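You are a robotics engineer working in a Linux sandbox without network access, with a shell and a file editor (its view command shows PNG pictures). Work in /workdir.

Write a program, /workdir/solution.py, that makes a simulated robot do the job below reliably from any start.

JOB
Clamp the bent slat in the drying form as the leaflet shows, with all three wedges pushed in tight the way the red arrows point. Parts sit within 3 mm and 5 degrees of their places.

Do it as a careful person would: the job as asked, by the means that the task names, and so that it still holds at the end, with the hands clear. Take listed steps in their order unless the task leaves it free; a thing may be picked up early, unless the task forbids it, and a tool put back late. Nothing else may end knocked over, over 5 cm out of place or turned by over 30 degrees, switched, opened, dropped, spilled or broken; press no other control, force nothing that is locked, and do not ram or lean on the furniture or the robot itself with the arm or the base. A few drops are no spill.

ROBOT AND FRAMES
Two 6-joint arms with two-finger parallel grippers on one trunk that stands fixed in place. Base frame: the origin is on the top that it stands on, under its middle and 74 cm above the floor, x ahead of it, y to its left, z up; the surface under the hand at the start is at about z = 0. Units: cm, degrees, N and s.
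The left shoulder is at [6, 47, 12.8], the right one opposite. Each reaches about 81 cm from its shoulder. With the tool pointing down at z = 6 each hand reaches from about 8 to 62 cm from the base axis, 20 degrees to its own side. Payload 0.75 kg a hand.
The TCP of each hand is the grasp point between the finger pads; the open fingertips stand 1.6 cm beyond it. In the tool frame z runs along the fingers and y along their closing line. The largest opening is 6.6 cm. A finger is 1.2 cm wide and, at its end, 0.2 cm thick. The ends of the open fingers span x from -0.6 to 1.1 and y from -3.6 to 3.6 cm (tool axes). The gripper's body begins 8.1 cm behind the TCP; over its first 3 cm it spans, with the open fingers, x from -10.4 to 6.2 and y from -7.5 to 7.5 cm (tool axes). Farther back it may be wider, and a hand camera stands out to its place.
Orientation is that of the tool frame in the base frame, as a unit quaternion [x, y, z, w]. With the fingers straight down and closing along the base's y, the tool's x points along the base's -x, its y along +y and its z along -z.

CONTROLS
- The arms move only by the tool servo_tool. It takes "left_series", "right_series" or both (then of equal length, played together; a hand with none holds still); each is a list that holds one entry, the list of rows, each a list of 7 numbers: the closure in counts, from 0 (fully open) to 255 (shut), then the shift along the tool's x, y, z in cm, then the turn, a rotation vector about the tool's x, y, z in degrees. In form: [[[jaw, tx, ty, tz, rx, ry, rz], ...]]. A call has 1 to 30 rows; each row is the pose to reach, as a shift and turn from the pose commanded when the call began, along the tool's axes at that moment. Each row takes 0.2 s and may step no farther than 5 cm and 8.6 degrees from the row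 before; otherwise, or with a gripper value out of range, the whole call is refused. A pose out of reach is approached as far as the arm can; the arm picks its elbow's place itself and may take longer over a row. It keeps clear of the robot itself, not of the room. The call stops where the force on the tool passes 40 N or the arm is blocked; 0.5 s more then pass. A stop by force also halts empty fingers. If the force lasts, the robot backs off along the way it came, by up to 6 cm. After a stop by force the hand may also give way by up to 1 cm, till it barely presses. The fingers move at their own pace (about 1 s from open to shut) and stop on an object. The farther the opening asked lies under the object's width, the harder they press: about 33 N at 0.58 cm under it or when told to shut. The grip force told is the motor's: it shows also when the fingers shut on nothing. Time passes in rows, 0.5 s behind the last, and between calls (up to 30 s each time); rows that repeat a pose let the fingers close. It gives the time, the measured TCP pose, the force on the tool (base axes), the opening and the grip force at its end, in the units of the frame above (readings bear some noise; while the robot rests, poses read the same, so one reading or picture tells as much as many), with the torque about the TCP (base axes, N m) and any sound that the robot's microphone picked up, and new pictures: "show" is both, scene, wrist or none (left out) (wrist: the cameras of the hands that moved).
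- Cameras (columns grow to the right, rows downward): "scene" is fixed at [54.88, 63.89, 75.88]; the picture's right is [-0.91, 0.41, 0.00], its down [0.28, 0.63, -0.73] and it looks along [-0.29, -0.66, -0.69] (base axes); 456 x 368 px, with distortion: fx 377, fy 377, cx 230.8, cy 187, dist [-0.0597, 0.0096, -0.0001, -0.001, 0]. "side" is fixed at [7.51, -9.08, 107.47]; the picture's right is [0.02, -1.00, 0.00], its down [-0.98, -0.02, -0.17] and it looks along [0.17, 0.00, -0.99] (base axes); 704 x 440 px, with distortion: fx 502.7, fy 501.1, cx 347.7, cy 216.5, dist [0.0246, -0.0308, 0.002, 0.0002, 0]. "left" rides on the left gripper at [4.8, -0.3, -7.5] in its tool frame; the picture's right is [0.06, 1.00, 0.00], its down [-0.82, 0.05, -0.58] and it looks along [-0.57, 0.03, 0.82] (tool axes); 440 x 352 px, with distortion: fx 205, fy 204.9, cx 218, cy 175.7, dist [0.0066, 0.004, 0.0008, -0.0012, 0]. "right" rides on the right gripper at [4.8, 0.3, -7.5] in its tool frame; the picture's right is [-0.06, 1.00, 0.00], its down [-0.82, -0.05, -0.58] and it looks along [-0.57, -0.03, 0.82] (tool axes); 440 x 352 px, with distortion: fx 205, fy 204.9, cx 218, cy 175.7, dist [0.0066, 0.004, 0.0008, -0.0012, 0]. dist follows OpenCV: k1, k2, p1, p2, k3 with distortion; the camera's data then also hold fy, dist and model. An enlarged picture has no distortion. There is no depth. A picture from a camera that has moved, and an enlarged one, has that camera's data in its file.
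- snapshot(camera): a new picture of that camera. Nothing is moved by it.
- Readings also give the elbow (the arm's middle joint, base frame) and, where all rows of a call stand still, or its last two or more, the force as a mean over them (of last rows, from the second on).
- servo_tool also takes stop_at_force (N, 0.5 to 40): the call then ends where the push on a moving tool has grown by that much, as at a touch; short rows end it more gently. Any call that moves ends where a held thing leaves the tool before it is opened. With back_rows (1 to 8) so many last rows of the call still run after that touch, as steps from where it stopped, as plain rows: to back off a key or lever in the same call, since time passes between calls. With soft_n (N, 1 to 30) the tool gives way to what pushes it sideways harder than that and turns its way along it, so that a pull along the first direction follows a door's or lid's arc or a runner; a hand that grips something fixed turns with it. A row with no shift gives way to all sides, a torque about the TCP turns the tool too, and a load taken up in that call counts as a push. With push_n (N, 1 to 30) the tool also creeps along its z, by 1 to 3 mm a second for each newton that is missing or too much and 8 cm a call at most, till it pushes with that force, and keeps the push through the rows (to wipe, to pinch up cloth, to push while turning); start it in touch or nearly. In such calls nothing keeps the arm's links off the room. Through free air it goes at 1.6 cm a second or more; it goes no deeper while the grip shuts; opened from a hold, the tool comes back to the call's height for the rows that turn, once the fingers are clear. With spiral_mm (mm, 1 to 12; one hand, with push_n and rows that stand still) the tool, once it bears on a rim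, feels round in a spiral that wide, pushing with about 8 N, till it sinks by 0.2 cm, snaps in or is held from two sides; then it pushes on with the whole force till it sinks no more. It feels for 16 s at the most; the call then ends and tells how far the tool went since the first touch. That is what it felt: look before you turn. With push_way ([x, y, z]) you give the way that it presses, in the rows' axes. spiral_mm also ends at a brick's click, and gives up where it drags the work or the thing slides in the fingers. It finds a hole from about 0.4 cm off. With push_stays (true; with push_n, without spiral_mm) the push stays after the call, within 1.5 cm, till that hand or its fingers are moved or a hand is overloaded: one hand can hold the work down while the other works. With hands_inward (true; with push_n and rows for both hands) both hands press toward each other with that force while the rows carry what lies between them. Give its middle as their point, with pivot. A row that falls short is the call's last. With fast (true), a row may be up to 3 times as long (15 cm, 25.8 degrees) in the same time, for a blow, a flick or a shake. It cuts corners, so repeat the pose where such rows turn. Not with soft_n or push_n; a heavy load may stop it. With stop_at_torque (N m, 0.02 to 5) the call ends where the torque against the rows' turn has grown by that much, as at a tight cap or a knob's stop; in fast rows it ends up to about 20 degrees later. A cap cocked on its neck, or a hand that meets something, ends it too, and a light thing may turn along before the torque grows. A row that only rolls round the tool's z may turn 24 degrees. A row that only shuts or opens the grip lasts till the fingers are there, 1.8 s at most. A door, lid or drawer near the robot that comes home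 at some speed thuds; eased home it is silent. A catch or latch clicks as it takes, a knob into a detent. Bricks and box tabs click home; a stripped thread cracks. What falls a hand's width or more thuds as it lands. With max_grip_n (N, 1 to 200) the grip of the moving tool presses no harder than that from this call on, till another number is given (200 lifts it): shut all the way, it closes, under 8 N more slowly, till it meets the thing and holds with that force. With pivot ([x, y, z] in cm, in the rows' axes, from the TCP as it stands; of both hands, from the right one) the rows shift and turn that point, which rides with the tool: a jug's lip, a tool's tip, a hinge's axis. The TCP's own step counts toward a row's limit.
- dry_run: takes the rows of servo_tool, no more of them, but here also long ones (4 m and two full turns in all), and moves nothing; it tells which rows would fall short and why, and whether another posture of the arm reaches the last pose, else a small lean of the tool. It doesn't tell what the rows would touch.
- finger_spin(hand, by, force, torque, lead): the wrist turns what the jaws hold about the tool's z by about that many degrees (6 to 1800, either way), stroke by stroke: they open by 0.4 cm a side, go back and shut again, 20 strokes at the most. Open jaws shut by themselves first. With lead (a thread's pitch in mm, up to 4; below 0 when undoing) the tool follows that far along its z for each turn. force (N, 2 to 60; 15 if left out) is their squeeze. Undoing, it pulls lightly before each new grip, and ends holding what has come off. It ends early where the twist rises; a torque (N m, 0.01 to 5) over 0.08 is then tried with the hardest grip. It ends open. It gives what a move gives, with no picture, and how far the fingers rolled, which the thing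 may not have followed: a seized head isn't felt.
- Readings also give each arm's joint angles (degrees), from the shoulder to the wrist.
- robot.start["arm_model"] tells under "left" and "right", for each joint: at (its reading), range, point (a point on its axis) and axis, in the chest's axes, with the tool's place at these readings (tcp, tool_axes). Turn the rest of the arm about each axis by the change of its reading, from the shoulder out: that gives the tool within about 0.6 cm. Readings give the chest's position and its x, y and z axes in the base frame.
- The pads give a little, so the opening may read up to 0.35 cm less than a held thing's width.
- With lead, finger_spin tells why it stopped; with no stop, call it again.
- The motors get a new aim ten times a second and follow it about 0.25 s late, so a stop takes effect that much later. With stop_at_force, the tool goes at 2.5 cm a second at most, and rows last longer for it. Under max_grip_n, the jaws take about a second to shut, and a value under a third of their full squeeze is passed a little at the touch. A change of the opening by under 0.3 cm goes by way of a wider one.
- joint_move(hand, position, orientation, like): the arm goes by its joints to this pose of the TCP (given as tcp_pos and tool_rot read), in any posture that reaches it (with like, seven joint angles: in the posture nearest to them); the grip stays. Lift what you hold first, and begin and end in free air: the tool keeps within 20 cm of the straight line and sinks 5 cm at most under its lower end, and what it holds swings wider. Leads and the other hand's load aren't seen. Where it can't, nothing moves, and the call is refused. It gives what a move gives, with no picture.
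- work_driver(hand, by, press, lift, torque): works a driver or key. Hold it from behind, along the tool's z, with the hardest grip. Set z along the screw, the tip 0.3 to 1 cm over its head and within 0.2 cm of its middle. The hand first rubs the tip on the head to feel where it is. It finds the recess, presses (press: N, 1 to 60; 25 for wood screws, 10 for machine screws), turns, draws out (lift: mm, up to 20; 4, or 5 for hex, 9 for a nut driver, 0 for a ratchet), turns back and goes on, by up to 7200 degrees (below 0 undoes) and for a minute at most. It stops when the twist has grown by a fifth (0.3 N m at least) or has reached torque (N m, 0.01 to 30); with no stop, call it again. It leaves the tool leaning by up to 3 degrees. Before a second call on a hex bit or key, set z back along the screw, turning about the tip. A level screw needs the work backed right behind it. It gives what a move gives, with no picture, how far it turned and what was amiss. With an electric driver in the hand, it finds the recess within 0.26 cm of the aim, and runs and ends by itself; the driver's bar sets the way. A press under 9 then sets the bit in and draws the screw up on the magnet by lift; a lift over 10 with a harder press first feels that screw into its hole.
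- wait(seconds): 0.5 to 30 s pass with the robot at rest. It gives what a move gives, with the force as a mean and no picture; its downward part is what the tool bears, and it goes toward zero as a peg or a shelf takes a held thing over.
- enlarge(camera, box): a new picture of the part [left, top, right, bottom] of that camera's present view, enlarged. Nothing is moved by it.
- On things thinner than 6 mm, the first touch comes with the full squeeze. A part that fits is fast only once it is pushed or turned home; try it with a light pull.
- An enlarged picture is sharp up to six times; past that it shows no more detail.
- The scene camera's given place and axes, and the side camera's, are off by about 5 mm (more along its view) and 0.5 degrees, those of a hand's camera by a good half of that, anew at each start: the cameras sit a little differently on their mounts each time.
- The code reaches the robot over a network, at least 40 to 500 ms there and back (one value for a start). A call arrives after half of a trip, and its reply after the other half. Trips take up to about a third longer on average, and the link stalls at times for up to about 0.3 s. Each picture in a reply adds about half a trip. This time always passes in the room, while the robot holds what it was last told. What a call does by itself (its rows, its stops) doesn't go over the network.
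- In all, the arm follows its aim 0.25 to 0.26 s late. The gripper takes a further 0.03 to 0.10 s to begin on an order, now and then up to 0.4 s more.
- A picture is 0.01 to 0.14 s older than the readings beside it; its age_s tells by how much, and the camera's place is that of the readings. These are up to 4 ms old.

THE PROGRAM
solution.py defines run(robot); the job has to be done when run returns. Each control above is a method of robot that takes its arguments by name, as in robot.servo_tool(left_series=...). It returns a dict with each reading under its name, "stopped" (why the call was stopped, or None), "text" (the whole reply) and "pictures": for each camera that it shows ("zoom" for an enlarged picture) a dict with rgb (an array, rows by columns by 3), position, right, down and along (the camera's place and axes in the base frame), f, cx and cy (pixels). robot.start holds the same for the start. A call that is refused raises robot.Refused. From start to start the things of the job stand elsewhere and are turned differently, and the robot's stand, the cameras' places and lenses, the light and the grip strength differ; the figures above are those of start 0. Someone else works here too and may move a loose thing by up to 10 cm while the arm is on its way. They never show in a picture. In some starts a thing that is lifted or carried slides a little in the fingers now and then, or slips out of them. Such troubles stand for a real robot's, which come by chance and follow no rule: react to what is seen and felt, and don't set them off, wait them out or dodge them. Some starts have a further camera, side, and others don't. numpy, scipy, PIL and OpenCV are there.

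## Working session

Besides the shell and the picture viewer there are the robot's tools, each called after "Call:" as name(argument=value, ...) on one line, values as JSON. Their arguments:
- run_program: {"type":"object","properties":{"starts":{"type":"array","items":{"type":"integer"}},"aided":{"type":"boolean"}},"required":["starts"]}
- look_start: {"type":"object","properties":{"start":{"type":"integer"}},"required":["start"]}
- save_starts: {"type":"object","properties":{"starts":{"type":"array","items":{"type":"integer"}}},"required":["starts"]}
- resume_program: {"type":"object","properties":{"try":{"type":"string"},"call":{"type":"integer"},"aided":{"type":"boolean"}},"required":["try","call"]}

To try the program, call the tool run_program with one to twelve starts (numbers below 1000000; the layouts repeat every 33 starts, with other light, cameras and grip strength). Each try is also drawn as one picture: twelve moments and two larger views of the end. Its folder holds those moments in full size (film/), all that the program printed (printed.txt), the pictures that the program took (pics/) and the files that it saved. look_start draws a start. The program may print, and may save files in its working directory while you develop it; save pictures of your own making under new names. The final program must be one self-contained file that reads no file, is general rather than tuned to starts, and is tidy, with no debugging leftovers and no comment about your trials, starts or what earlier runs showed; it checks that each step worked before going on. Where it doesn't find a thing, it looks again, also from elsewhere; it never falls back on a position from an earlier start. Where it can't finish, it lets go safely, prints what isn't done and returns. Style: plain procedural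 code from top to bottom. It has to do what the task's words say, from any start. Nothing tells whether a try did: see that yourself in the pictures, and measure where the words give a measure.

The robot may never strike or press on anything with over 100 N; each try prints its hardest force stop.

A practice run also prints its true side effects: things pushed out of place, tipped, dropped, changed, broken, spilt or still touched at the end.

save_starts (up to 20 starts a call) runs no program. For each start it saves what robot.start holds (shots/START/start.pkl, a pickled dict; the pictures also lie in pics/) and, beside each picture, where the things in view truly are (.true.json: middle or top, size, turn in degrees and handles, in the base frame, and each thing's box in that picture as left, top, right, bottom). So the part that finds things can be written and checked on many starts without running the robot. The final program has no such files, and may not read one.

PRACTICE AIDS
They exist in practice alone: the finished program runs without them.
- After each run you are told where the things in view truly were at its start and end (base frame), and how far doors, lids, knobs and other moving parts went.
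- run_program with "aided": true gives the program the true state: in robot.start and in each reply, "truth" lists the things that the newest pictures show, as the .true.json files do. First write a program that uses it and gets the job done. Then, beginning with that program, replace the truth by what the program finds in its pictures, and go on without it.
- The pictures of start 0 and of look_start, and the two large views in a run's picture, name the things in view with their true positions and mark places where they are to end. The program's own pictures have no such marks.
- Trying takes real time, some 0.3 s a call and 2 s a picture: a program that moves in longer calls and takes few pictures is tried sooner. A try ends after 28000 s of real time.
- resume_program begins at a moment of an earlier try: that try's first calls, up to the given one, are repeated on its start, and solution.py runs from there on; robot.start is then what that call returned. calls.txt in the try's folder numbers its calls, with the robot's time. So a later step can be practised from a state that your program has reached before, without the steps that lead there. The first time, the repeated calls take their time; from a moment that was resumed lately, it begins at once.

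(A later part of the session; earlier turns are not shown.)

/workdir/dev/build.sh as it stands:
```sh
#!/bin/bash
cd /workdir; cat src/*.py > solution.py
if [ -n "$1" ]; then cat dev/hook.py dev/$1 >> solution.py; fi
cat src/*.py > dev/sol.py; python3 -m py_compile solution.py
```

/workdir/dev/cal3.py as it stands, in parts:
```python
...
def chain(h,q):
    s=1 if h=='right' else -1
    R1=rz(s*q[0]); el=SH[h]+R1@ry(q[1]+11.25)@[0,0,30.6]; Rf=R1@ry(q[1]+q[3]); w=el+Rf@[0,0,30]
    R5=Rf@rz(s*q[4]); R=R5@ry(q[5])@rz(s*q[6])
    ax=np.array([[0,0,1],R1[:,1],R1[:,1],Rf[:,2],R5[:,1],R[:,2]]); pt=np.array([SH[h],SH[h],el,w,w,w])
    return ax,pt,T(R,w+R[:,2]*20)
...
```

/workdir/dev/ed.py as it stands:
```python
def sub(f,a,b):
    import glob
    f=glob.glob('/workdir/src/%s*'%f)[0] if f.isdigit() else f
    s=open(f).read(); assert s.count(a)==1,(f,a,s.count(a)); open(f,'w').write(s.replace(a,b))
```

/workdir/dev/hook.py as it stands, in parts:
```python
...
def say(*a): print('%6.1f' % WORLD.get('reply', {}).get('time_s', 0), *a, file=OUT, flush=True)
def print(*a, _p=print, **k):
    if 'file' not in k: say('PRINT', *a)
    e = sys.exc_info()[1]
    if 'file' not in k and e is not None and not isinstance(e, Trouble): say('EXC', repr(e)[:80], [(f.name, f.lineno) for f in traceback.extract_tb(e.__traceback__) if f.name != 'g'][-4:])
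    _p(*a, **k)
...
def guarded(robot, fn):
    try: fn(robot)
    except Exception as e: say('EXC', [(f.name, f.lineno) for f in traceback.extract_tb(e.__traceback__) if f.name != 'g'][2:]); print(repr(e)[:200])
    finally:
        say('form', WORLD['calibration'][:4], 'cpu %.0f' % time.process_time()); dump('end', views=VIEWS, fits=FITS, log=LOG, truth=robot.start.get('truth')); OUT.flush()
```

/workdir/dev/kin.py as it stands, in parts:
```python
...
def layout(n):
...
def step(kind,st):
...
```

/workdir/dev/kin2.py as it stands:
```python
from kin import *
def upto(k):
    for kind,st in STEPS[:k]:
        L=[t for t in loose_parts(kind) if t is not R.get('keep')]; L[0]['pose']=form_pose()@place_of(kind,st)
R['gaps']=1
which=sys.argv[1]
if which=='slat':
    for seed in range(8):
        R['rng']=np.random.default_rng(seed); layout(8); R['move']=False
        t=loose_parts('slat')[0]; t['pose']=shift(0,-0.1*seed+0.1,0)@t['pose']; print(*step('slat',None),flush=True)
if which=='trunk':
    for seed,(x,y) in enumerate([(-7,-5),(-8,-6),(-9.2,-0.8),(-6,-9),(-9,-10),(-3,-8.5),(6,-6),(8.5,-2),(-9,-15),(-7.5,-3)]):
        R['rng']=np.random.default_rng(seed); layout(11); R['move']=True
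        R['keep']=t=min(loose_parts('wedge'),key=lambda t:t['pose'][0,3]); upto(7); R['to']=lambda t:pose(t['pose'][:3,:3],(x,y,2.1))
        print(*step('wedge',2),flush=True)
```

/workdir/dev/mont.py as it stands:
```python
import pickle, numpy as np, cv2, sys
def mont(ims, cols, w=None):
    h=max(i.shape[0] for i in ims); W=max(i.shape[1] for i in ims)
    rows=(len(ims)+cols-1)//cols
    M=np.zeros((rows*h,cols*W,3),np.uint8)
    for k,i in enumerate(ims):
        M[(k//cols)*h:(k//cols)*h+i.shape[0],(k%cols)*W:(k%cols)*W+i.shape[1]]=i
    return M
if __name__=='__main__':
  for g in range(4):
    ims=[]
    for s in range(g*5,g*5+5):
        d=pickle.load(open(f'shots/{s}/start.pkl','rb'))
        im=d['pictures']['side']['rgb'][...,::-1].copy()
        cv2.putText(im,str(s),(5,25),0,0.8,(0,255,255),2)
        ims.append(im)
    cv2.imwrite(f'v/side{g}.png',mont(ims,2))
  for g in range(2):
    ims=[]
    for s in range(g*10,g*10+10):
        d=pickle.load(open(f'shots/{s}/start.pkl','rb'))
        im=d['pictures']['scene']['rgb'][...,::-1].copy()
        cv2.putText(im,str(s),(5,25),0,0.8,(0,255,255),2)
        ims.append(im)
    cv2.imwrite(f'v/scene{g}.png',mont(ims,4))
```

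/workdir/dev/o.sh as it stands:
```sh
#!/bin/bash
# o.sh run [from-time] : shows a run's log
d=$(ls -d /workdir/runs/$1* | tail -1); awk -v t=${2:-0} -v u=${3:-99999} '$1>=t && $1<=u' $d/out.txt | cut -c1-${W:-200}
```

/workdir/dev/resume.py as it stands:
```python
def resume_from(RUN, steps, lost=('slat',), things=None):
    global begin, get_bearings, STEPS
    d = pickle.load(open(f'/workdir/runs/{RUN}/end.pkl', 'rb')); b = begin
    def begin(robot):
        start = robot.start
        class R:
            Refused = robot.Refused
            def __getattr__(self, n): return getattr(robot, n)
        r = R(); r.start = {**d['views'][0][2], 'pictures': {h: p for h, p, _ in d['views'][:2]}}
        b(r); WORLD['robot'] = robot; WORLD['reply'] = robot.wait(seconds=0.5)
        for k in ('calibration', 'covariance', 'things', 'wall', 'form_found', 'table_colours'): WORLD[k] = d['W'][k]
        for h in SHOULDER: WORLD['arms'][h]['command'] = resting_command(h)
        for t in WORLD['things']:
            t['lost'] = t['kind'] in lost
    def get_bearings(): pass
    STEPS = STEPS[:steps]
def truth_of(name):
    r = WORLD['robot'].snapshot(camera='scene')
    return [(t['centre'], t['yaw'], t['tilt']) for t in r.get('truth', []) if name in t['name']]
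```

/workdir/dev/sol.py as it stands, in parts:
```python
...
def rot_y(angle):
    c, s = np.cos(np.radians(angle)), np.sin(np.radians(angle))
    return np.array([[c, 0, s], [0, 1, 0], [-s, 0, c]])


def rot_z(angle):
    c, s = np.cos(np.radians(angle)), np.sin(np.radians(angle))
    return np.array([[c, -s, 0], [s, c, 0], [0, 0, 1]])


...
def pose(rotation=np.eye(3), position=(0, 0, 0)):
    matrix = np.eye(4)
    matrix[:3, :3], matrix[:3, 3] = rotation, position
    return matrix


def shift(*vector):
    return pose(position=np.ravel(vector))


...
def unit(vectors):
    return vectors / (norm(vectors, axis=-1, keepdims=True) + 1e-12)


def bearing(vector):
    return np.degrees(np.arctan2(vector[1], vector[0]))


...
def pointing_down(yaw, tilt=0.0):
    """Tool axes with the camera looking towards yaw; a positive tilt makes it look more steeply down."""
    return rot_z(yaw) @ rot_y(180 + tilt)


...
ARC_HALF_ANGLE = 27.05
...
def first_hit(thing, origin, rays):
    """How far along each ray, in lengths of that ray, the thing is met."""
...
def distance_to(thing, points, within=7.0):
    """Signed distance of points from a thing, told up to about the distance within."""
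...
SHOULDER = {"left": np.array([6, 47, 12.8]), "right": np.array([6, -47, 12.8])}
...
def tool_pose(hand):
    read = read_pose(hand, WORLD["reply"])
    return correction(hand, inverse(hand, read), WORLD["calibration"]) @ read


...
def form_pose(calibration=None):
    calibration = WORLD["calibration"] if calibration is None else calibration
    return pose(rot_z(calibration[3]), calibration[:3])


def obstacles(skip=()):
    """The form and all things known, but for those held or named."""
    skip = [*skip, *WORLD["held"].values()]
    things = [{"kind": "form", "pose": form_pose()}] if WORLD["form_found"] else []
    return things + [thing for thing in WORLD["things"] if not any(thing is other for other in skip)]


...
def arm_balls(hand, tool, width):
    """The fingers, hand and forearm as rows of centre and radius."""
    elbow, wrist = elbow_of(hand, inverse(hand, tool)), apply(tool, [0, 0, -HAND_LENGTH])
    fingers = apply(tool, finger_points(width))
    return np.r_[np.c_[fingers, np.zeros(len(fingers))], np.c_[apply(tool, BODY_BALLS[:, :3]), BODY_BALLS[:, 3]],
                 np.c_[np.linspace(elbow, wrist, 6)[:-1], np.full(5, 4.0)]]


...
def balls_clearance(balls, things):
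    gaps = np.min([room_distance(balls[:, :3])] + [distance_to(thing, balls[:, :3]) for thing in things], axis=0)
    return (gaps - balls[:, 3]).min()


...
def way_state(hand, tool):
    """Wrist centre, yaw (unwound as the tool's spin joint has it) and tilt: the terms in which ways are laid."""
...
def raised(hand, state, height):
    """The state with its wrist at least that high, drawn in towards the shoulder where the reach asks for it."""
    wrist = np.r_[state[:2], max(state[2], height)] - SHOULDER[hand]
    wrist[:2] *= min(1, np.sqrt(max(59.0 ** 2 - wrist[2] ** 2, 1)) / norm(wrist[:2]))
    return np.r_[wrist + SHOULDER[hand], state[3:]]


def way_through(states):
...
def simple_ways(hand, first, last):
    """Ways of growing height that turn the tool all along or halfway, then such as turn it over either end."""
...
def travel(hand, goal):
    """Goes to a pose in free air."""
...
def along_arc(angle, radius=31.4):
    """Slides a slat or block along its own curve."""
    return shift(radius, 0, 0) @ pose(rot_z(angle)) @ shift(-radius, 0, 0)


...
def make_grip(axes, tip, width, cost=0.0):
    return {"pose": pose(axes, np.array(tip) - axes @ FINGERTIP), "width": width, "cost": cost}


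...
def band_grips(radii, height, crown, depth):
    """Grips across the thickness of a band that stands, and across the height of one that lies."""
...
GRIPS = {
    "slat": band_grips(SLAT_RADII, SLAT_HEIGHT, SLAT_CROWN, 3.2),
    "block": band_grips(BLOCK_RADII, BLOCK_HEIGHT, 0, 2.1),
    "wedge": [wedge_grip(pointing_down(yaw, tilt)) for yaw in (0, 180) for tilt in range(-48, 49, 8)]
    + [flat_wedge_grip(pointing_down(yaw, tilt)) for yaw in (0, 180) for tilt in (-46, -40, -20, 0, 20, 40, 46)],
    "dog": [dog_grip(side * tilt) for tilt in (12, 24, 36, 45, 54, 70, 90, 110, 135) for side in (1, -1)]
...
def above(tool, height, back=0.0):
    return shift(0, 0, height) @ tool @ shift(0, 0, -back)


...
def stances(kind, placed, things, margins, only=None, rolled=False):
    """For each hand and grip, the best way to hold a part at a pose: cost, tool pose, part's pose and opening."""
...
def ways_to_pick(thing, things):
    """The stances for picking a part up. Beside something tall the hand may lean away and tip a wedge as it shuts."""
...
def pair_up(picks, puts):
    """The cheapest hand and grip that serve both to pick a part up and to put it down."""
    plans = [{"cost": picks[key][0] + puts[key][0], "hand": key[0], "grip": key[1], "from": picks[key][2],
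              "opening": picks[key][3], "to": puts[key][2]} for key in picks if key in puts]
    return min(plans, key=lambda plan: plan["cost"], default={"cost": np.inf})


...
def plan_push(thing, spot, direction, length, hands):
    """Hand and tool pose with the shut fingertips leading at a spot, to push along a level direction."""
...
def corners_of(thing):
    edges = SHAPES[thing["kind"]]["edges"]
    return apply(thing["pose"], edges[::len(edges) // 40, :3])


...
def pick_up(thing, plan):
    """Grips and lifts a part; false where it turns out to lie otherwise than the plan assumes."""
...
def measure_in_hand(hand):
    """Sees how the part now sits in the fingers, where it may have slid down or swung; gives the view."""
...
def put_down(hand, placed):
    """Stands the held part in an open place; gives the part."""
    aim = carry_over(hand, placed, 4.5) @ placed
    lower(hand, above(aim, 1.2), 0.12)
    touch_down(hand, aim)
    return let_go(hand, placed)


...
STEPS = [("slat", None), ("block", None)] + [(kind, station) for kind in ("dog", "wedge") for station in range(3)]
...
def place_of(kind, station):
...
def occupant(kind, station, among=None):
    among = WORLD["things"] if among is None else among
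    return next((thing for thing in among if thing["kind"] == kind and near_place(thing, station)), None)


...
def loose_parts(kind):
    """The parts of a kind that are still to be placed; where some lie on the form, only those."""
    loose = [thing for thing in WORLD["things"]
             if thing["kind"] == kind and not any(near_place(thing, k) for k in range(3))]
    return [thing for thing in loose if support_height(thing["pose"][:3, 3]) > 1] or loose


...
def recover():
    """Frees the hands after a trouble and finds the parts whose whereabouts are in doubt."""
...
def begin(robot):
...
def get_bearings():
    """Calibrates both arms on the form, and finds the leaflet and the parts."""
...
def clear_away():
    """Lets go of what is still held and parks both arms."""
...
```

```bash
cd /workdir && cat dev/ed.py && python3 - <<'E'
import sys; sys.path.insert(0,'dev')
from ed import sub
sub('50','''def band_grips(radii, height, crown, depth):
    """Grips across the thickness of a band that stands, and across the height of one that lies."""
    grips = [make_grip(pointing_down(yaw, tilt), (0, 0, height / 2 - depth), np.ptp(radii))
             for yaw in (90, 270) for tilt in range(-35, 36, 7)]
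    for side, yaw, tilt, angle in itertools.product((1, -1), (90, 270), (-18, 0, 18), (0, 7, -7, 14, -14)):
        lower = crown * (angle / ARC_HALF_ANGLE) ** 2
        tip = (-side * (np.ptp(radii) / 2 - 0.2), 0, -lower / 2)
        grip = make_grip(rot_y(90 * side) @ pointing_down(yaw, tilt), tip, height - lower + 0.2, abs(angle) / 2)
        grips.append({**grip, "pose": along_arc(angle, np.mean(radii)) @ grip["pose"]})
    return grips
''','''def band_grips(radii, height, crown, depths):
    """Grips across the thickness of a band that stands, and across the height of one that lies.

    Those off its middle or less deep cost more; they serve where it is close to something else.
    """
    grips, thickness = [], np.ptp(radii)
    for yaw, angle in itertools.product((90, 270), (0, 7, -7, 14, -14)):
        lower, cost, here = crown * (angle / ARC_HALF_ANGLE) ** 2, abs(angle) / 2, []
        for depth in depths:
            extra = cost + 2 * (depths[0] - depth)
            here += [make_grip(pointing_down(yaw, tilt), (0, 0, height / 2 - depth), thickness, extra)
                     for tilt in ((-18, 0, 18) if extra else range(-35, 36, 7))]
        for side, tilt in itertools.product((1, -1), (-18, 0, 18)):
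            tip = (-side * (thickness / 2 - 0.2), 0, -lower / 2)
            here.append(make_grip(rot_y(90 * side) @ pointing_down(yaw, tilt), tip, height - lower + 0.2, cost))
        grips += [{**grip, "pose": along_arc(angle, np.mean(radii)) @ grip["pose"]} for grip in here]
    return grips
''')
sub('50','SLAT_CROWN, 3.2),','SLAT_CROWN, (3.2, 1.7)),')
sub('50','BLOCK_HEIGHT, 0, 2.1),','BLOCK_HEIGHT, 0, (2.1,)),')
sub('20','''            yield way_through([first, rise, *turn, fall, last])

''','''            yield way_through([first, rise, *turn, fall, last])


def ways_round_trunk(hand, first, last):
    """Ways that at either end step away from the trunk and then draw in towards the arm's own shoulder."""
    for height, aside, radius in itertools.product((29, 34, 41), (0, 5, 10), (30, 23)):
        legs = []
        for end in (first, last):
            up = raised(hand, end, height)
            off = raised(hand, up + np.r_[aside * (norm(up[:2]) < 24) * unit(up[:2]), np.zeros(4)], height)
            near = SHOULDER[hand][:2] + radius * unit(off[:2] - SHOULDER[hand][:2])
            legs.append([end, up, off, np.r_[near, off[2:]]])
        yield way_through(legs[0] + legs[1][::-1])

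''')
sub('20','''    best = (-np.inf, None)
    for way in simple_ways(hand, way_state(hand, start), way_state(hand, goal)):
''','''    best, ends = (-np.inf, None), (way_state(hand, start), way_state(hand, goal))
    for way in itertools.chain(simple_ways(hand, *ends), ways_round_trunk(hand, *ends)):
''')
E
dev/build.sh; cd dev; (python3 kin2.py slat > ../v/k0.txt 2>&1 & python3 kin2.py trunk > ../v/k1.txt 2>&1; wait); cut -c1-330 ../v/k0.txt ../v/k1.txt; python3 -c "
from off import *
for k,g in enumerate(GRIPS['slat']): print(k,'%.1f/%.1f'%(g['width'],g['cost']),end='; ')"
```

```text
def sub(f,a,b):
    import glob
    f=glob.glob('/workdir/src/%s*'%f)[0] if f.isdigit() else f
    s=open(f).read(); assert s.count(a)==1,(f,a,s.count(a)); open(f,'w').write(s.replace(a,b))
True slatNone l13:5 6s
True slatNone l13:5 6s
True slatNone l13:5 6s
True slatNone l13:6 6s
True slatNone l13:6 6s
True slatNone l13:6 T(finger blocked|bring_band,fetch) l79:6 T(finger blocked|bring_band,fetch) l112:10 13s
True slatNone l13:7 6s
True slatNone l36:7 6s
True wedge2 moved[-7. -5.] y-58 r8:3 r22:14 TIGHT-0.7 8s
True wedge2 moved[-8. -6.] y-58 r8:3 r19:8 10s
True wedge2 moved[-9.2 -0.8] y-58 r8:3 l22:14 l16:7 26s
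True wedge2 moved[-6. -9.] y-58 r8:3 r9:11 r6:2 16s
True wedge2 moved[ -9. -10.] y-58 r8:3 r16:6 7s
True wedge2 moved[-3.  -8.5] y-58 r8:3 r8:9 4s
True wedge2 moved[ 6. -6.] y-58 r8:3 r8:7 5s
True wedge2 moved[ 8.5 -2. ] y-58 r8:3 r14:12 r6:2 20s
True wedge2 moved[ -9. -15.] y-58 r8:3 r19:2 8s
True wedge2 moved[-7.5 -3. ] y-58 r8:3 r21:13 8s
0 1.2/0.0; 1 1.2/0.0; 2 1.2/0.0; 3 1.2/0.0; 4 1.2/0.0; 5 1.2/0.0; 6 1.2/0.0; 7 1.2/0.0; 8 1.2/0.0; 9 1.2/0.0; 10 1.2/0.0; 11 1.2/3.0; 12 1.2/3.0; 13 1.2/3.0; 14 5.1/0.0; 15 5.1/0.0; 16 5.1/0.0; 17 5.1/0.0; 18 5.1/0.0; 19 5.1/0.0; 20 1.2/3.5; 21 1.2/3.5; 22 1.2/3.5; 23 1.2/6.5; 24 1.2/6.5; 25 1.2/6.5; 26 5.0/3.5; 27 5.0/3.5; 28 5.0/3.5; 29 5.0/3.5; 30 5.0/3.5; 31 5.0/3.5; 32 1.2/3.5; 33 1.2/3.5; 34 1.2/3.5; 35 1.2/6.5; 36 1.2/6.5; 37 1.2/6.5; 38 5.0/3.5; 39 5.0/3.5; 40 5.0/3.5; 41 5.0/3.5; 42 5.0/3.5; 43 5.0/3.5; 44 1.2/7.0; 45 1.2/7.0; 46 1.2/7.0; 47 1.2/10.0; 48 1.2/10.0; 49 1.2/10.0; 50 4.8/7.0; 51 4.8/7.0; 52 4.8/7.0; 53 4.8/7.0; 54 4.8/7.0; 55 4.8/7.0; 56 1.2/7.0; 57 1.2/7.0; 58 1.2/7.0; 59 1.2/10.0; 60 1.2/10.0; 61 1.2/10.0; 62 4.8/7.0; 63 4.8/7.0; 64 4.8/7.0; 65 4.8/7.0; 66 4.8/7.0; 67 4.8/7.0; 68 1.2/0.0; 69 1.2/0.0; 70 1.2/0.0; 71 1.2/0.0; 72 1.2/0.0; 73 1.2/0.0; 74 1.2/0.0; 75 1.2/0.0; 76 1.2/0.0; 77 1.2/0.0; 78 1.2/0.0; 79 1.2/3.0; 80 1.2/3.0; 81 1.2/3.0; 82 5.1/0.0; 83 5.1/0.0; 84 5.1/0.0; 85 5.1/0.0; 86 5.1/0.0; 87 5.1/0.0; 88 1.2/3.5; 89 1.2/3.5; 90 1.2/3.5; 91 1.2/6.5; 92 1.2/6.5; 93 1.2/6.5; 94 5.0/3.5; 95 5.0/3.5; 96 5.0/3.5; 97 5.0/3.5; 98 5.0/3.5; 99 5.0/3.5; 100 1.2/3.5; 101 1.2/3.5; 102 1.2/3.5; 103 1.2/6.5; 104 1.2/6.5; 105 1.2/6.5; 106 5.0/3.5; 107 5.0/3.5; 108 5.0/3.5; 109 5.0/3.5; 110 5.0/3.5; 111 5.0/3.5; 112 1.2/7.0; 113 1.2/7.0; 114 1.2/7.0; 115 1.2/10.0; 116 1.2/10.0; 117 1.2/10.0; 118 4.8/7.0; 119 4.8/7.0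; 120 4.8/7.0; 121 4.8/7.0; 122 4.8/7.0; 123 4.8/7.0; 124 1.2/7.0; 125 1.2/7.0; 126 1.2/7.0; 127 1.2/10.0; 128 1.2/10.0; 129 1.2/10.0; 130 4.8/7.0; 131 4.8/7.0; 132 4.8/7.0; 133 4.8/7.0; 134 4.8/7.0; 135 4.8/7.0; 
```

```bash
cd /workdir && cat > dev/t_grips.py <<'E'
def job(robot):
    begin(robot); get_bearings()
    for kind, costs in (('slat', (3.0, 3.5, 6.5, 7.0, 10.0, 3.0)), ('block', (3.5, 7.0, 3.5))):
        for c in costs:
            try:
                recover()
                thing = loose_parts(kind)[0]; things = obstacles([thing])
                picks = {k: v for k, v in stances(kind, thing['pose'], things, (1.6, 0.7)).items() if abs(GRIPS[kind][k[1]]['cost'] - c) < 0.01}
                plan = pair_up(picks, picks); say('TRY', kind, c, plan['cost'])
                if plan['cost'] < np.inf and pick_up(thing, plan):
                    hand = plan['hand']; home = thing['came_from']
                    travel(hand, above(tool_pose(hand), 8)); measure_in_hand(hand)
                    put_down(hand, home)
            except Trouble as e: print('trouble', e)
    clear_away()
def run(robot): guarded(robot, job)
E
dev/build.sh t_grips.py
```

```text
(no output)
```

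Call:
run_program(starts=[107,0,12], aided=true)

```text
start 107: the program ran to its end; ended at 452 s after 290 calls; force stops 0; side effects: none; picture: runs/050_start107/film.png
truly, at the start (base frame, cm): bent slat middle [37.5, 19.6, 2.6], turned 11.0 degrees; curved clamping block middle [37.0, 35.1, 1.5], turned -19.0 degrees; bench dog middle [19.2, -24.9, 3.8], turned -172.0 degrees; wedge middle [46.8, -28.7, 2.1], turned -88.0 degrees; bench dog middle [21.3, 1.9, 3.8], turned 103.0 degrees; wedge middle [28.0, -32.0, 2.1], turned 32.0 degrees; bench dog middle [53.4, -36.4, 3.8], turned 121.0 degrees; wedge middle [23.8, -41.6, 2.1], turned -59.0 degrees; dog stand middle [35.0, -25.0, 1.3], turned -90.0 degrees; leaflet middle [62.7, -1.5, 13.3], turned -90.0 degrees
truly, at the end (base frame, cm): bent slat middle [38.5, 20.2, 2.6], turned 4.0 degrees; curved clamping block middle [36.5, 35.0, 1.5], turned -19.0 degrees; bench dog middle [19.2, -24.9, 3.8], turned -172.0 degrees; wedge middle [46.8, -28.7, 2.1], turned -88.0 degrees; bench dog middle [21.3, 1.9, 3.8], turned 103.0 degrees; wedge middle [28.0, -32.0, 2.1], turned 32.0 degrees; bench dog middle [53.4, -36.4, 3.8], turned 121.0 degrees; wedge middle [23.8, -41.6, 2.1], turned -59.0 degrees; dog stand middle [35.0, -25.0, 1.3], turned -90.0 degrees; wide splat middle [31.2, 64.7, 1.0], turned -1.0 degrees; narrow slat middle [22.5, 64.7, 1.0], turned 2.0 degrees; narrow slat middle [39.7, 64.7, 1.0], turned -3.0 degrees; round peg middle [47.0, 64.0, 2.3], turned -90.0 degrees; peg stand middle [47.0, 66.5, 0.9], turned -90.0 degrees; round peg middle [47.0, 69.0, 2.3], turned -90.0 degrees

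start 0: the program ran to its end; ended at 483 s after 291 calls; force stops 0; side effects: none; picture: runs/050_start0/film.png
truly, at the start (base frame, cm): bent slat middle [18.2, 4.5, 2.6], turned 92.0 degrees; curved clamping block middle [41.2, 29.2, 1.5], turned 21.0 degrees; bench dog middle [45.4, -16.2, 3.8], turned 171.0 degrees; wedge middle [18.1, -33.1, 2.1], turned -138.0 degrees; bench dog middle [28.2, -32.7, 3.8], turned 45.0 degrees; wedge middle [42.7, -34.1, 2.1], turned 153.0 degrees; bench dog middle [47.3, -11.7, 3.8], turned 113.0 degrees; wedge middle [47.4, 3.3, 2.1], turned -85.0 degrees; dog stand middle [35.0, -25.0, 1.3], turned -90.0 degrees; leaflet middle [61.4, -4.6, 13.3], turned -88.0 degrees
truly, at the end (base frame, cm): bent slat middle [17.6, 4.8, 2.6], turned 90.0 degrees; curved clamping block middle [42.3, 29.2, 1.5], turned 21.0 degrees; bench dog middle [45.4, -16.2, 3.8], turned 171.0 degrees; wedge middle [18.1, -33.1, 2.1], turned -138.0 degrees; bench dog middle [28.2, -32.7, 3.8], turned 45.0 degrees; wedge middle [42.7, -34.1, 2.1], turned 153.0 degrees; bench dog middle [47.3, -11.7, 3.8], turned 113.0 degrees; wedge middle [47.4, 3.3, 2.1], turned -85.0 degrees; dog stand middle [35.0, -25.0, 1.3], turned -90.0 degrees; wide splat middle [31.2, 64.7, 1.0], turned -1.0 degrees; narrow slat middle [22.5, 64.7, 1.0], turned 2.0 degrees; narrow slat middle [39.7, 64.7, 1.0], turned -3.0 degrees; round peg middle [47.0, 64.0, 2.3], turned -90.0 degrees; peg stand middle [47.0, 66.5, 0.9], turned -90.0 degrees; round peg middle [47.0, 69.0, 2.3], turned -90.0 degrees

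start 12: the program ran to its end; ended at 452 s after 316 calls; force stops 0; side effects: none; picture: runs/050_start12/film.png
truly, at the start (base frame, cm): bent slat middle [26.2, 26.6, 2.6], turned 172.0 degrees; curved clamping block middle [42.1, 42.8, 1.5], turned -21.0 degrees; bench dog middle [39.1, -38.5, 3.8], turned 155.0 degrees; wedge middle [22.9, -32.2, 2.1], turned 10.0 degrees; bench dog middle [51.4, -32.7, 3.8], turned 52.0 degrees; wedge middle [23.6, -16.9, 2.1], turned -125.0 degrees; bench dog middle [21.0, 4.4, 3.8], turned -159.0 degrees; wedge middle [53.4, -43.1, 2.1], turned 108.0 degrees; dog stand middle [35.0, -25.0, 1.3], turned -90.0 degrees; leaflet middle [58.8, -4.2, 13.3], turned -95.0 degrees
truly, at the end (base frame, cm): bent slat middle [26.5, 25.2, 2.6], turned 169.0 degrees; curved clamping block middle [42.2, 42.9, 1.5], turned -22.0 degrees; bench dog middle [39.1, -38.5, 3.8], turned 155.0 degrees; wedge middle [22.9, -32.2, 2.1], turned 10.0 degrees; bench dog middle [51.4, -32.7, 3.8], turned 52.0 degrees; wedge middle [23.6, -16.9, 2.1], turned -125.0 degrees; bench dog middle [21.0, 4.4, 3.8], turned -159.0 degrees; wedge middle [53.4, -43.1, 2.1], turned 108.0 degrees; dog stand middle [35.0, -25.0, 1.3], turned -90.0 degrees; wide splat middle [31.2, 64.7, 1.0], turned -1.0 degrees; narrow slat middle [22.5, 64.7, 1.0], turned 2.0 degrees; narrow slat middle [39.7, 64.7, 1.0], turned -3.0 degrees; round peg middle [47.0, 64.0, 2.3], turned -90.0 degrees; peg stand middle [47.0, 66.5, 0.9], turned -90.0 degrees; round peg middle [47.0, 69.0, 2.3], turned -90.0 degrees
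```

```bash
cd /workdir && for s in 107 0 12; do echo == $s; W=120 dev/o.sh 050_start$s | grep -E "TRY|in hand|PRINT" | sed -e 's/share//; s/opening/o/' | awk '{$1="";print}' | sed -e 's/in hand v\[[0-9]*\]//' | paste -sd' ' | sed 's/ TRY/\nTRY/g'; done
```

```text
== 107

TRY slat 3.0 3.0964150273483497   0.88 n 53 change [-0.04 -0.02 0.82 -1.03 0.59 0.92] o 1.13   0.93 n 57 change [-0.06 -0.01 0.05 -0.8 -0.26 -0.1 ] o 1.13 
TRY slat 3.5 7.135945417863537   0.87 n 59 change [-0.5 0.06 0.58 -1.68 -3.62 0.51] o 1.15   0.86 n 50 change [-0.23 0.02 0.21 -0.71 -0.39 -0.18] o 1.15 
TRY slat 6.5 6.501109016842183 
TRY slat 7.0 7.1472666413356585   0.97 n 39 change [-0.07 -0.04 0.4 -0.56 -1. -1.59] o 1.17   0.98 n 40 change [ 0.04 0.01 0.79 1.26 -3.45 -0.14] o 1.17 
TRY slat 10.0 10.081970211464386   1.00 n 31 change [ 0.02 -0.06 0.19 -1.31 -1.8 1.27] o 1.13   1.00 n 31 change [ 0.05 0.01 0.04 0.29 -0.21 0.06] o 1.13 
TRY slat 3.0 3.0014478119637262   1.00 n 34 change [ 0.04 -0.04 0.49 -0.66 -2.84 -0.43] o 1.16   1.00 n 33 change [ 0.06 -0.01 -0.03 -0.29 -0.25 0.15] o 1.16 
TRY block 3.5 3.5494253679072747   0.96 n 68 change [-0.18 -0.02 0.07 -0.05 0.06 -0.14] o 1.93   1.00 n 73 change [-0.09 -0. 0.15 0.01 -0.15 -0.18] o 1.93 
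TRY block 7.0 7.000149261070037   1.00 n 49 change [-0.01 0. -0.01 0.1 -1.07 -0.92] o 1.96   1.00 n 50 change [-0.14 -0.02 0.03 -0.29 1.02 -0.45] o 1.96 
TRY block 3.5 3.6957489817608176   0.99 n 67 change [-0.01 -0. 0.14 -0.98 0.03 0.41] o 1.94   0.97 n 71 change [-0.13 -0.02 0.11 -0.49 -0.17 -0.27] o 1.94
== 0

TRY slat 3.0 3.000363184383482   0.98 n 48 change [-0.02 0.04 0.04 1.26 -0.18 -0.45] o 1.13   0.98 n 50 change [ 0.02 -0.01 0.1 -0.05 -0.31 0.19] o 1.12 
TRY slat 3.5 3.500235915357655   0.98 n 52 change [-0.05 0. 0.16 0.51 -1.7 -1.24] o 1.15   0.98 n 51 change [-0.04 -0.01 0.07 0.42 0.17 0.02] o 1.15 
TRY slat 6.5 6.500938336064671   1.00 n 56 change [-0.1 0.04 0.44 0.88 -1.97 -2.05] o 1.11   0.98 n 54 change [-0.02 -0.02 -0.1 0.01 0.45 0.14] o 1.11 
TRY slat 7.0 7.000559141991658   1.00 n 49 change [-0.06 0.05 0.87 0. -3.39 -0.62] o 1.16   1.00 n 51 change [-0.04 -0.02 0. -0.6 1.01 -0.87] o 1.16 
TRY slat 10.0 10.000878034579026   1.00 n 52 change [-0.05 0.02 0.18 0.88 -0.54 -0.04] o 1.16   0.98 n 52 change [-0.04 0.01 0.49 0.03 -1.13 -0.4 ] o 1.16 
TRY slat 3.0 3.000972954507785   0.98 n 49 change [-0.05 0.05 0.52 0.79 -1.32 -0.75] o 1.12   0.94 n 48 change [ 0.03 -0.03 0.08 -0.42 -0.3 0.02] o 1.12 
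TRY block 3.5 3.5005053802570387   0.98 n 58 change [ 0.01 -0.01 0.06 0.37 -0.42 -0.09] o 1.94   0.97 n 57 change [ 0.03 -0.03 0.18 0.38 -0.16 -0.25] o 1.94 
TRY block 7.0 7.001355591569773   0.93 n 43 change [-0. -0.04 -0.08 -0.61 -0.36 0.29] o 1.97   1.00 n 47 change [-0.13 -0.04 0.01 -0.29 0.71 0.48] o 1.97 
TRY block 3.5 3.5005149618884346   0.96 n 52 change [-0.04 -0.03 -0.12 -0.23 -0.52 0.43] o 1.92   0.98 n 57 change [ 0.01 -0.01 0.18 0.64 0.08 -0.09] o 1.92
== 12

TRY slat 3.0 3.0003463004672257   0.95 n 40 change [-0.1 0.01 0.56 0.15 -1.65 -0.92] o 1.13   0.95 n 42 change [-0.05 0.02 0.29 0.08 -0.1 -0.22] o 1.13 
TRY slat 3.5 3.5004113758608106   1.00 n 47 change [-0.06 0.01 0.22 0.57 -1.25 -1.49] o 1.11   1.00 n 49 change [-0.02 -0.01 0.1 -0.13 -0.09 -0.2 ] o 1.11 
TRY slat 6.5 6.501427619107531   1.00 n 43 change [-0.02 0.01 0.18 0.55 -1.39 -0.7 ] o 1.12   1.00 n 42 change [-0.02 -0.01 0.08 0.22 0.47 -0.2 ] o 1.12 
TRY slat 7.0 7.001574462708506   1.00 n 41 change [-0.07 -0.01 0.17 -0.21 -0.66 -0.47] o 1.16   1.00 n 46 change [-0.01 0.01 0.12 0.78 -0.09 0.17] o 1.16 
TRY slat 10.0 10.001466910768823   1.00 n 39 change [-0.04 -0. 0.42 0.15 -1.86 -0.5 ] o 1.17   0.98 n 44 change [-0.09 -0.02 0.39 -0.37 -0.39 -0.85] o 1.17 
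TRY slat 3.0 3.0011719732463327   0.93 n 40 change [-0.01 -0.01 0.17 -0.23 0.14 0.22] o 1.12   1.00 n 34 change [-0.02 -0.01 0.09 -0.09 -0.26 -0.14] o 1.12 
TRY block 3.5 3.5002778305513886   0.93 n 63 change [-0.11 -0. 0.24 -0.17 -1.44 -0.27] o 1.92   0.94 n 65 change [-0.11 -0.02 -0.05 0.29 0.5 -0.22] o 1.92 
TRY block 7.0 7.000247383133016   1.00 n 47 change [-0.05 -0.02 0.03 0.76 -0.54 0.15] o 1.96   0.96 n 45 change [-0.07 -0. -0.02 -0.64 0.77 0.33] o 1.96 
TRY block 3.5 3.500048008606365   0.96 n 69 change [-0.15 -0.03 0.08 0.06 -0.23 -0.5 ] o 1.93   0.96 n 69 change [-0.06 0.01 0.1 0.11 -0.53 -0.12] o 1.93
```

```bash
cd /workdir && python3 - <<'E'
import sys; sys.path.insert(0,'dev')
from ed import sub
sub('50','''        lower, cost, here = crown * (angle / ARC_HALF_ANGLE) ** 2, abs(angle) / 2, []
        for depth in depths:
            extra = cost + 2 * (depths[0] - depth)
            here += [make_grip(pointing_down(yaw, tilt), (0, 0, height / 2 - depth), thickness, extra)
                     for tilt in ((-18, 0, 18) if extra else range(-35, 36, 7))]
        for side, tilt in itertools.product((1, -1), (-18, 0, 18)):
            tip = (-side * (thickness / 2 - 0.2), 0, -lower / 2)
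            here.append(make_grip(rot_y(90 * side) @ pointing_down(yaw, tilt), tip, height - lower + 0.2, cost))
''','''        lower, here = crown * (angle / ARC_HALF_ANGLE) ** 2, []
        for depth in depths:
            cost = abs(angle) / 3 + 3.5 * (depths[0] - depth)
            here += [make_grip(pointing_down(yaw, tilt), (0, 0, height / 2 - depth), thickness, cost)
                     for tilt in ((-18, 0, 18) if cost else range(-35, 36, 7))]
        for side, tilt in itertools.product((1, -1), (-18, 0, 18)):
            axes, tip = rot_y(90 * side) @ pointing_down(yaw, tilt), (-side * (thickness / 2 - 0.2), 0, -lower / 2)
            here.append(make_grip(axes, tip, height - lower + 0.2, abs(angle) / 2))
''')
E
dev/build.sh; cd dev; python3 kin2.py slat | cut -c1-200; cd ..; (timeout 1500 python3 dev/kin.py 8 200 > v/k0.txt 2>&1 &  timeout 1500 python3 dev/kin.py 220 400 > v/k1.txt 2>&1; wait); cat v/k0.txt v/k1.txt | wc -l; grep -h -E "FAIL|T\(|shove|TIGHT|Error" v/k0.txt v/k1.txt | cut -c1-300
```

```text
True slatNone l6:5 T(finger blocked|bring_band,fetch) l72:5 5s
True slatNone l72:6 T(finger blocked|bring_band,fetch) l6:5 T(finger blocked|bring_band,fetch) l112:8 7s
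True slatNone l88:6 3s
True slatNone l88:7 3s
True slatNone l88:7 T(finger blocked|bring_band,fetch) l22:7 6s
True slatNone l112:8 4s
True slatNone l112:8 3s
True slatNone l112:8 3s
Still running in the background as job /tmp/bash_jobs.1000/d38dd42c5655 (pid 12821).
```

```bash
tail -n +9 /tmp/bash_jobs.1000/d38dd42c5655/stdout; cd /workdir; grep -h -c moved v/k0.txt v/k1.txt; awk '{print $NF}' v/k0.txt v/k1.txt | tr -d s | sort -n | tail -3
```

```text
425
ok   16 dog2 shove12@174 moved[ 19.2 -38. ] y-6 r13:11 r11:13 r9:5 18s
FAIL 27 dog2 moved[  5.6 -33.9] y169 r14:15 T(there is no way to grip the dog an|fetch,shove_clear,plan_shove) T(there is no way to grip the dog an|fetch,shove_clear,plan_shove) T(there is no way to grip the dog an|fetch,shove_clear,plan_shove) T(there is no way to grip the dog an|fetch,shove_clear,
FAIL 27 wedge2 moved[ 45.2 -26.9] y-6 r5:6 T(there is no way to grip the wedge |fetch,shove_clear,plan_shove) T(there is no way to grip the wedge |fetch,shove_clear,plan_shove) T(there is no way to grip the wedge |fetch,shove_clear,plan_shove) T(there is no way to grip the wedge |fetch,shove_clear,p
FAIL 225 dog2 moved[  8.1 -31.4] y169 r14:15 T(there is no way to grip the dog an|fetch,shove_clear,plan_shove) T(there is no way to grip the dog an|fetch,shove_clear,plan_shove) T(there is no way to grip the dog an|fetch,shove_clear,plan_shove) T(there is no way to grip the dog an|fetch,shove_clear
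FAIL 225 wedge2 moved[ 56.1 -28.2] y-6 r5:6 T(there is no way to grip the wedge |fetch,shove_clear,plan_shove) T(there is no way to grip the wedge |fetch,shove_clear,plan_shove) T(there is no way to grip the wedge |fetch,shove_clear,plan_shove) T(there is no way to grip the wedge |fetch,shove_clear,
ok   239 slatNone moved[43.2 18.5] y101 l72:6 l6:4 T(finger blocked|bring_band,fetch) l88:4 10s
194
206
25
27
33
```

```bash
cd /workdir/dev && cat > kin3.py <<'E'
from kin import *
R['move']=False
if sys.argv[1]=='gaps':
    pu=S.pick_up; rows=[]
    def pick_up(t,plan):
        g=GRIPS[t['kind']][plan['grip']]; out=[]
        for P,w in ((plan['from'],plan['opening']),(plan['to'],g['width']+0.7)):
            b=arm_balls(plan['hand'],P@g['pose'],w); out.append(balls_clearance(b[b[:,3]==0],obstacles([t])))
        rows.append((t['kind'],abs(t['pose'][2,2])>.9,*out)); return pu(t,plan)
    S.pick_up=pick_up
    for n in range(0,33,3):
        R['rng']=np.random.default_rng(n); layout(n)
        for k,s in STEPS: step(k,s)
    for k in ('slat','block','dog','wedge'):
        for up in (True,False):
            a=np.array([r[2:] for r in rows if r[0]==k and r[1]==up])
            if len(a): print(k,up,'pick',np.sort(a[:,0])[:5],'put',np.sort(a[:,1])[:8],len(a))
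else:
    layout(27); R['rng']=np.random.default_rng(0)
    t=max(loose_parts('wedge'),key=lambda t:t['pose'][0,3])
    for kind,st in STEPS[:7]: [x for x in loose_parts(kind) if x is not t][0]['pose']=form_pose()@place_of(kind,st)
    for xy in ((45.2,-26.9),(56.1,-28.2),(50,-27),(48,-29),(55,-30)):
        t['pose'][:2,3]=xy; things=obstacles([t]); print(xy,'picks',len(ways_to_pick(t,things)))
        level=t['pose'][:3,0]
        for ang in range(0,360,90):
            dr=rot_z(bearing(level)+ang)[:,0]; res=[]
            for L in range(2,19,2):
                if min(distance_to(o,corners_of(t)+L*dr+[0,0,.4]).min() for o in things)<-0.2: res.append('x'); break
                h=stances('wedge',shift((L-1.5)*dr)@t['pose'],things,(1.6,)); res.append(sum(v[0]<9 for v in h.values()))
                if res[-1]>2: break
            behind=t['pose'][:3,3]-20*dr; spot=behind+dr*first_hit(t,behind,dr[None])[0]
            try: plan_push(t,spot,dr,L,['right']); p='push ok'
            except Trouble: p='no push'
            print('  ',round(bearing(dr)),res,p)
E
(python3 kin3.py gaps > ../v/k0.txt 2>&1 & python3 kin3.py w > ../v/k1.txt 2>&1; wait); cat ../v/k0.txt ../v/k1.txt
```

```text
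slat True pick [1.21 1.62 1.73 1.73 1.73] put [1.47 1.58 1.58 1.58 1.58 1.58 1.58 1.58] 11
block True pick [0.72 0.72 0.78 0.78 0.78] put [0.55 0.55 0.61 0.61 0.61 0.61 0.61 0.61] 11
dog True pick [0.59 1.31 1.45 1.62 1.74] put [1.02 1.02 1.16 1.16 1.16 1.16 1.16 1.16] 29
dog False pick [0.2  0.31 0.43 0.43 0.47] put [0.47 0.47 1.19 1.41 1.62 1.93] 6
wedge True pick [0.65 0.74 0.96 1.52 1.66] put [0.05 0.05 0.05 0.05 0.05 0.05 0.11 0.11] 33
(45.2, -26.9) picks 3
   -6 [0, 0, 0, 0, 0, 0, 0, 0, 0] no push
   84 ['x'] push ok
   174 [0, np.int64(11)] no push
   -96 [0, np.int64(11)] no push
(56.1, -28.2) picks 0
   -6 [0, 0, 0, 0, 0, 0, 0, 0, 0] no push
   84 [0, 'x'] no push
   174 [0, 0, 0, 0, 0, 0, np.int64(5)] no push
   -96 [0, 0, 0, np.int64(11)] no push
(50, -27) picks 0
   -6 [0, 0, 0, 0, 0, 0, 0, 0, 0] no push
   84 ['x'] push ok
   174 [0, 0, 0, 0, np.int64(12)] no push
   -96 [0, 0, np.int64(5)] no push
(48, -29) picks 12
   -6 [0, 0, 0, 0, 0, 0, 0, 0, 0] no push
   84 [0, 'x'] push ok
   174 [np.int64(3)] no push
   -96 [np.int64(7)] no push
(55, -30) picks 2
   -6 [0, 0, 0, 0, 0, 0, 0, 0, 0] no push
   84 [0, 0, 'x'] no push
   174 [0, 0, 0, 0, np.int64(7)] no push
   -96 [0, 0, np.int64(13)] no push
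```

```bash
cd /workdir && cat > dev/t_trunk.py <<'E'
resume_from('048_start110', 8, lost=())
_b = begin
def begin(robot):
    _b(robot)
    w = occupant('wedge', 2); w['pose'] = pose(rot_z(-58), (-7, -5, 2.1)); w['lost'] = True
job = run
def run(robot): guarded(robot, job)
E
dev/build.sh t_trunk.py
```

```text
(no output)
```

Call:
resume_program(try="047_start110", call=510, aided=true)

```text
start 110: the program crashed; ended at 884 s after 0 calls; force stops 0; side effects: none; picture: runs/051_start110/film.png
truly, at the start (base frame, cm): bent slat middle [35.8, 23.0, 2.6], turned 177.0 degrees; curved clamping block middle [31.9, 35.7, 1.5], turned -176.0 degrees; bench dog middle [45.8, -35.7, 3.8], turned -110.0 degrees; wedge middle [-1.1, -10.9, 2.1], turned 122.0 degrees; bench dog middle [42.4, -29.6, 3.8], turned 98.0 degrees; wedge middle [28.7, -35.4, 2.1], turned -4.0 degrees; bench dog middle [37.3, -37.4, 3.8], turned -72.0 degrees; wedge middle [20.1, -38.1, 2.1], turned 167.0 degrees; leaflet middle [48.3, -4.3, 13.3], turned -83.0 degrees; dog stand middle [25.0, -25.0, 1.3], turned -90.0 degrees
truly, at the end (base frame, cm): bent slat middle [26.5, -1.7, 5.4], turned -90.0 degrees; curved clamping block middle [25.0, -1.5, 4.3], turned -90.0 degrees; bench dog middle [21.1, 9.9, 4.6], turned -146.0 degrees; wedge middle [-8.5, -5.3, 2.1], turned 122.0 degrees; bench dog middle [21.0, -12.4, 4.6], turned 13.0 degrees; wedge middle [23.1, 9.3, 4.9], turned -114.0 degrees; bench dog middle [19.3, -1.2, 4.6], turned -124.0 degrees; wedge middle [21.4, -1.3, 4.9], turned -96.0 degrees; round peg middle [37.0, 64.0, 2.3], turned -90.0 degrees; narrow slat middle [29.7, 64.7, 1.0], turned -3.0 degrees; wide splat middle [21.2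, 64.7, 1.0], turned -1.0 degrees; dog stand middle [25.0, -25.0, 1.3], turned -90.0 degrees; peg stand middle [37.0, 66.5, 0.9], turned -90.0 degrees; round peg middle [37.0, 69.0, 2.3], turned -90.0 degrees; narrow slat middle [12.5, 64.7, 1.0], turned 2.0 degrees
Traceback (most recent call last):
  File "solution.py", line 2296, in <module>
    resume_from('048_start110', 8, lost=())
    ^^^^^^^^^^^
NameError: name 'resume_from' is not defined
```

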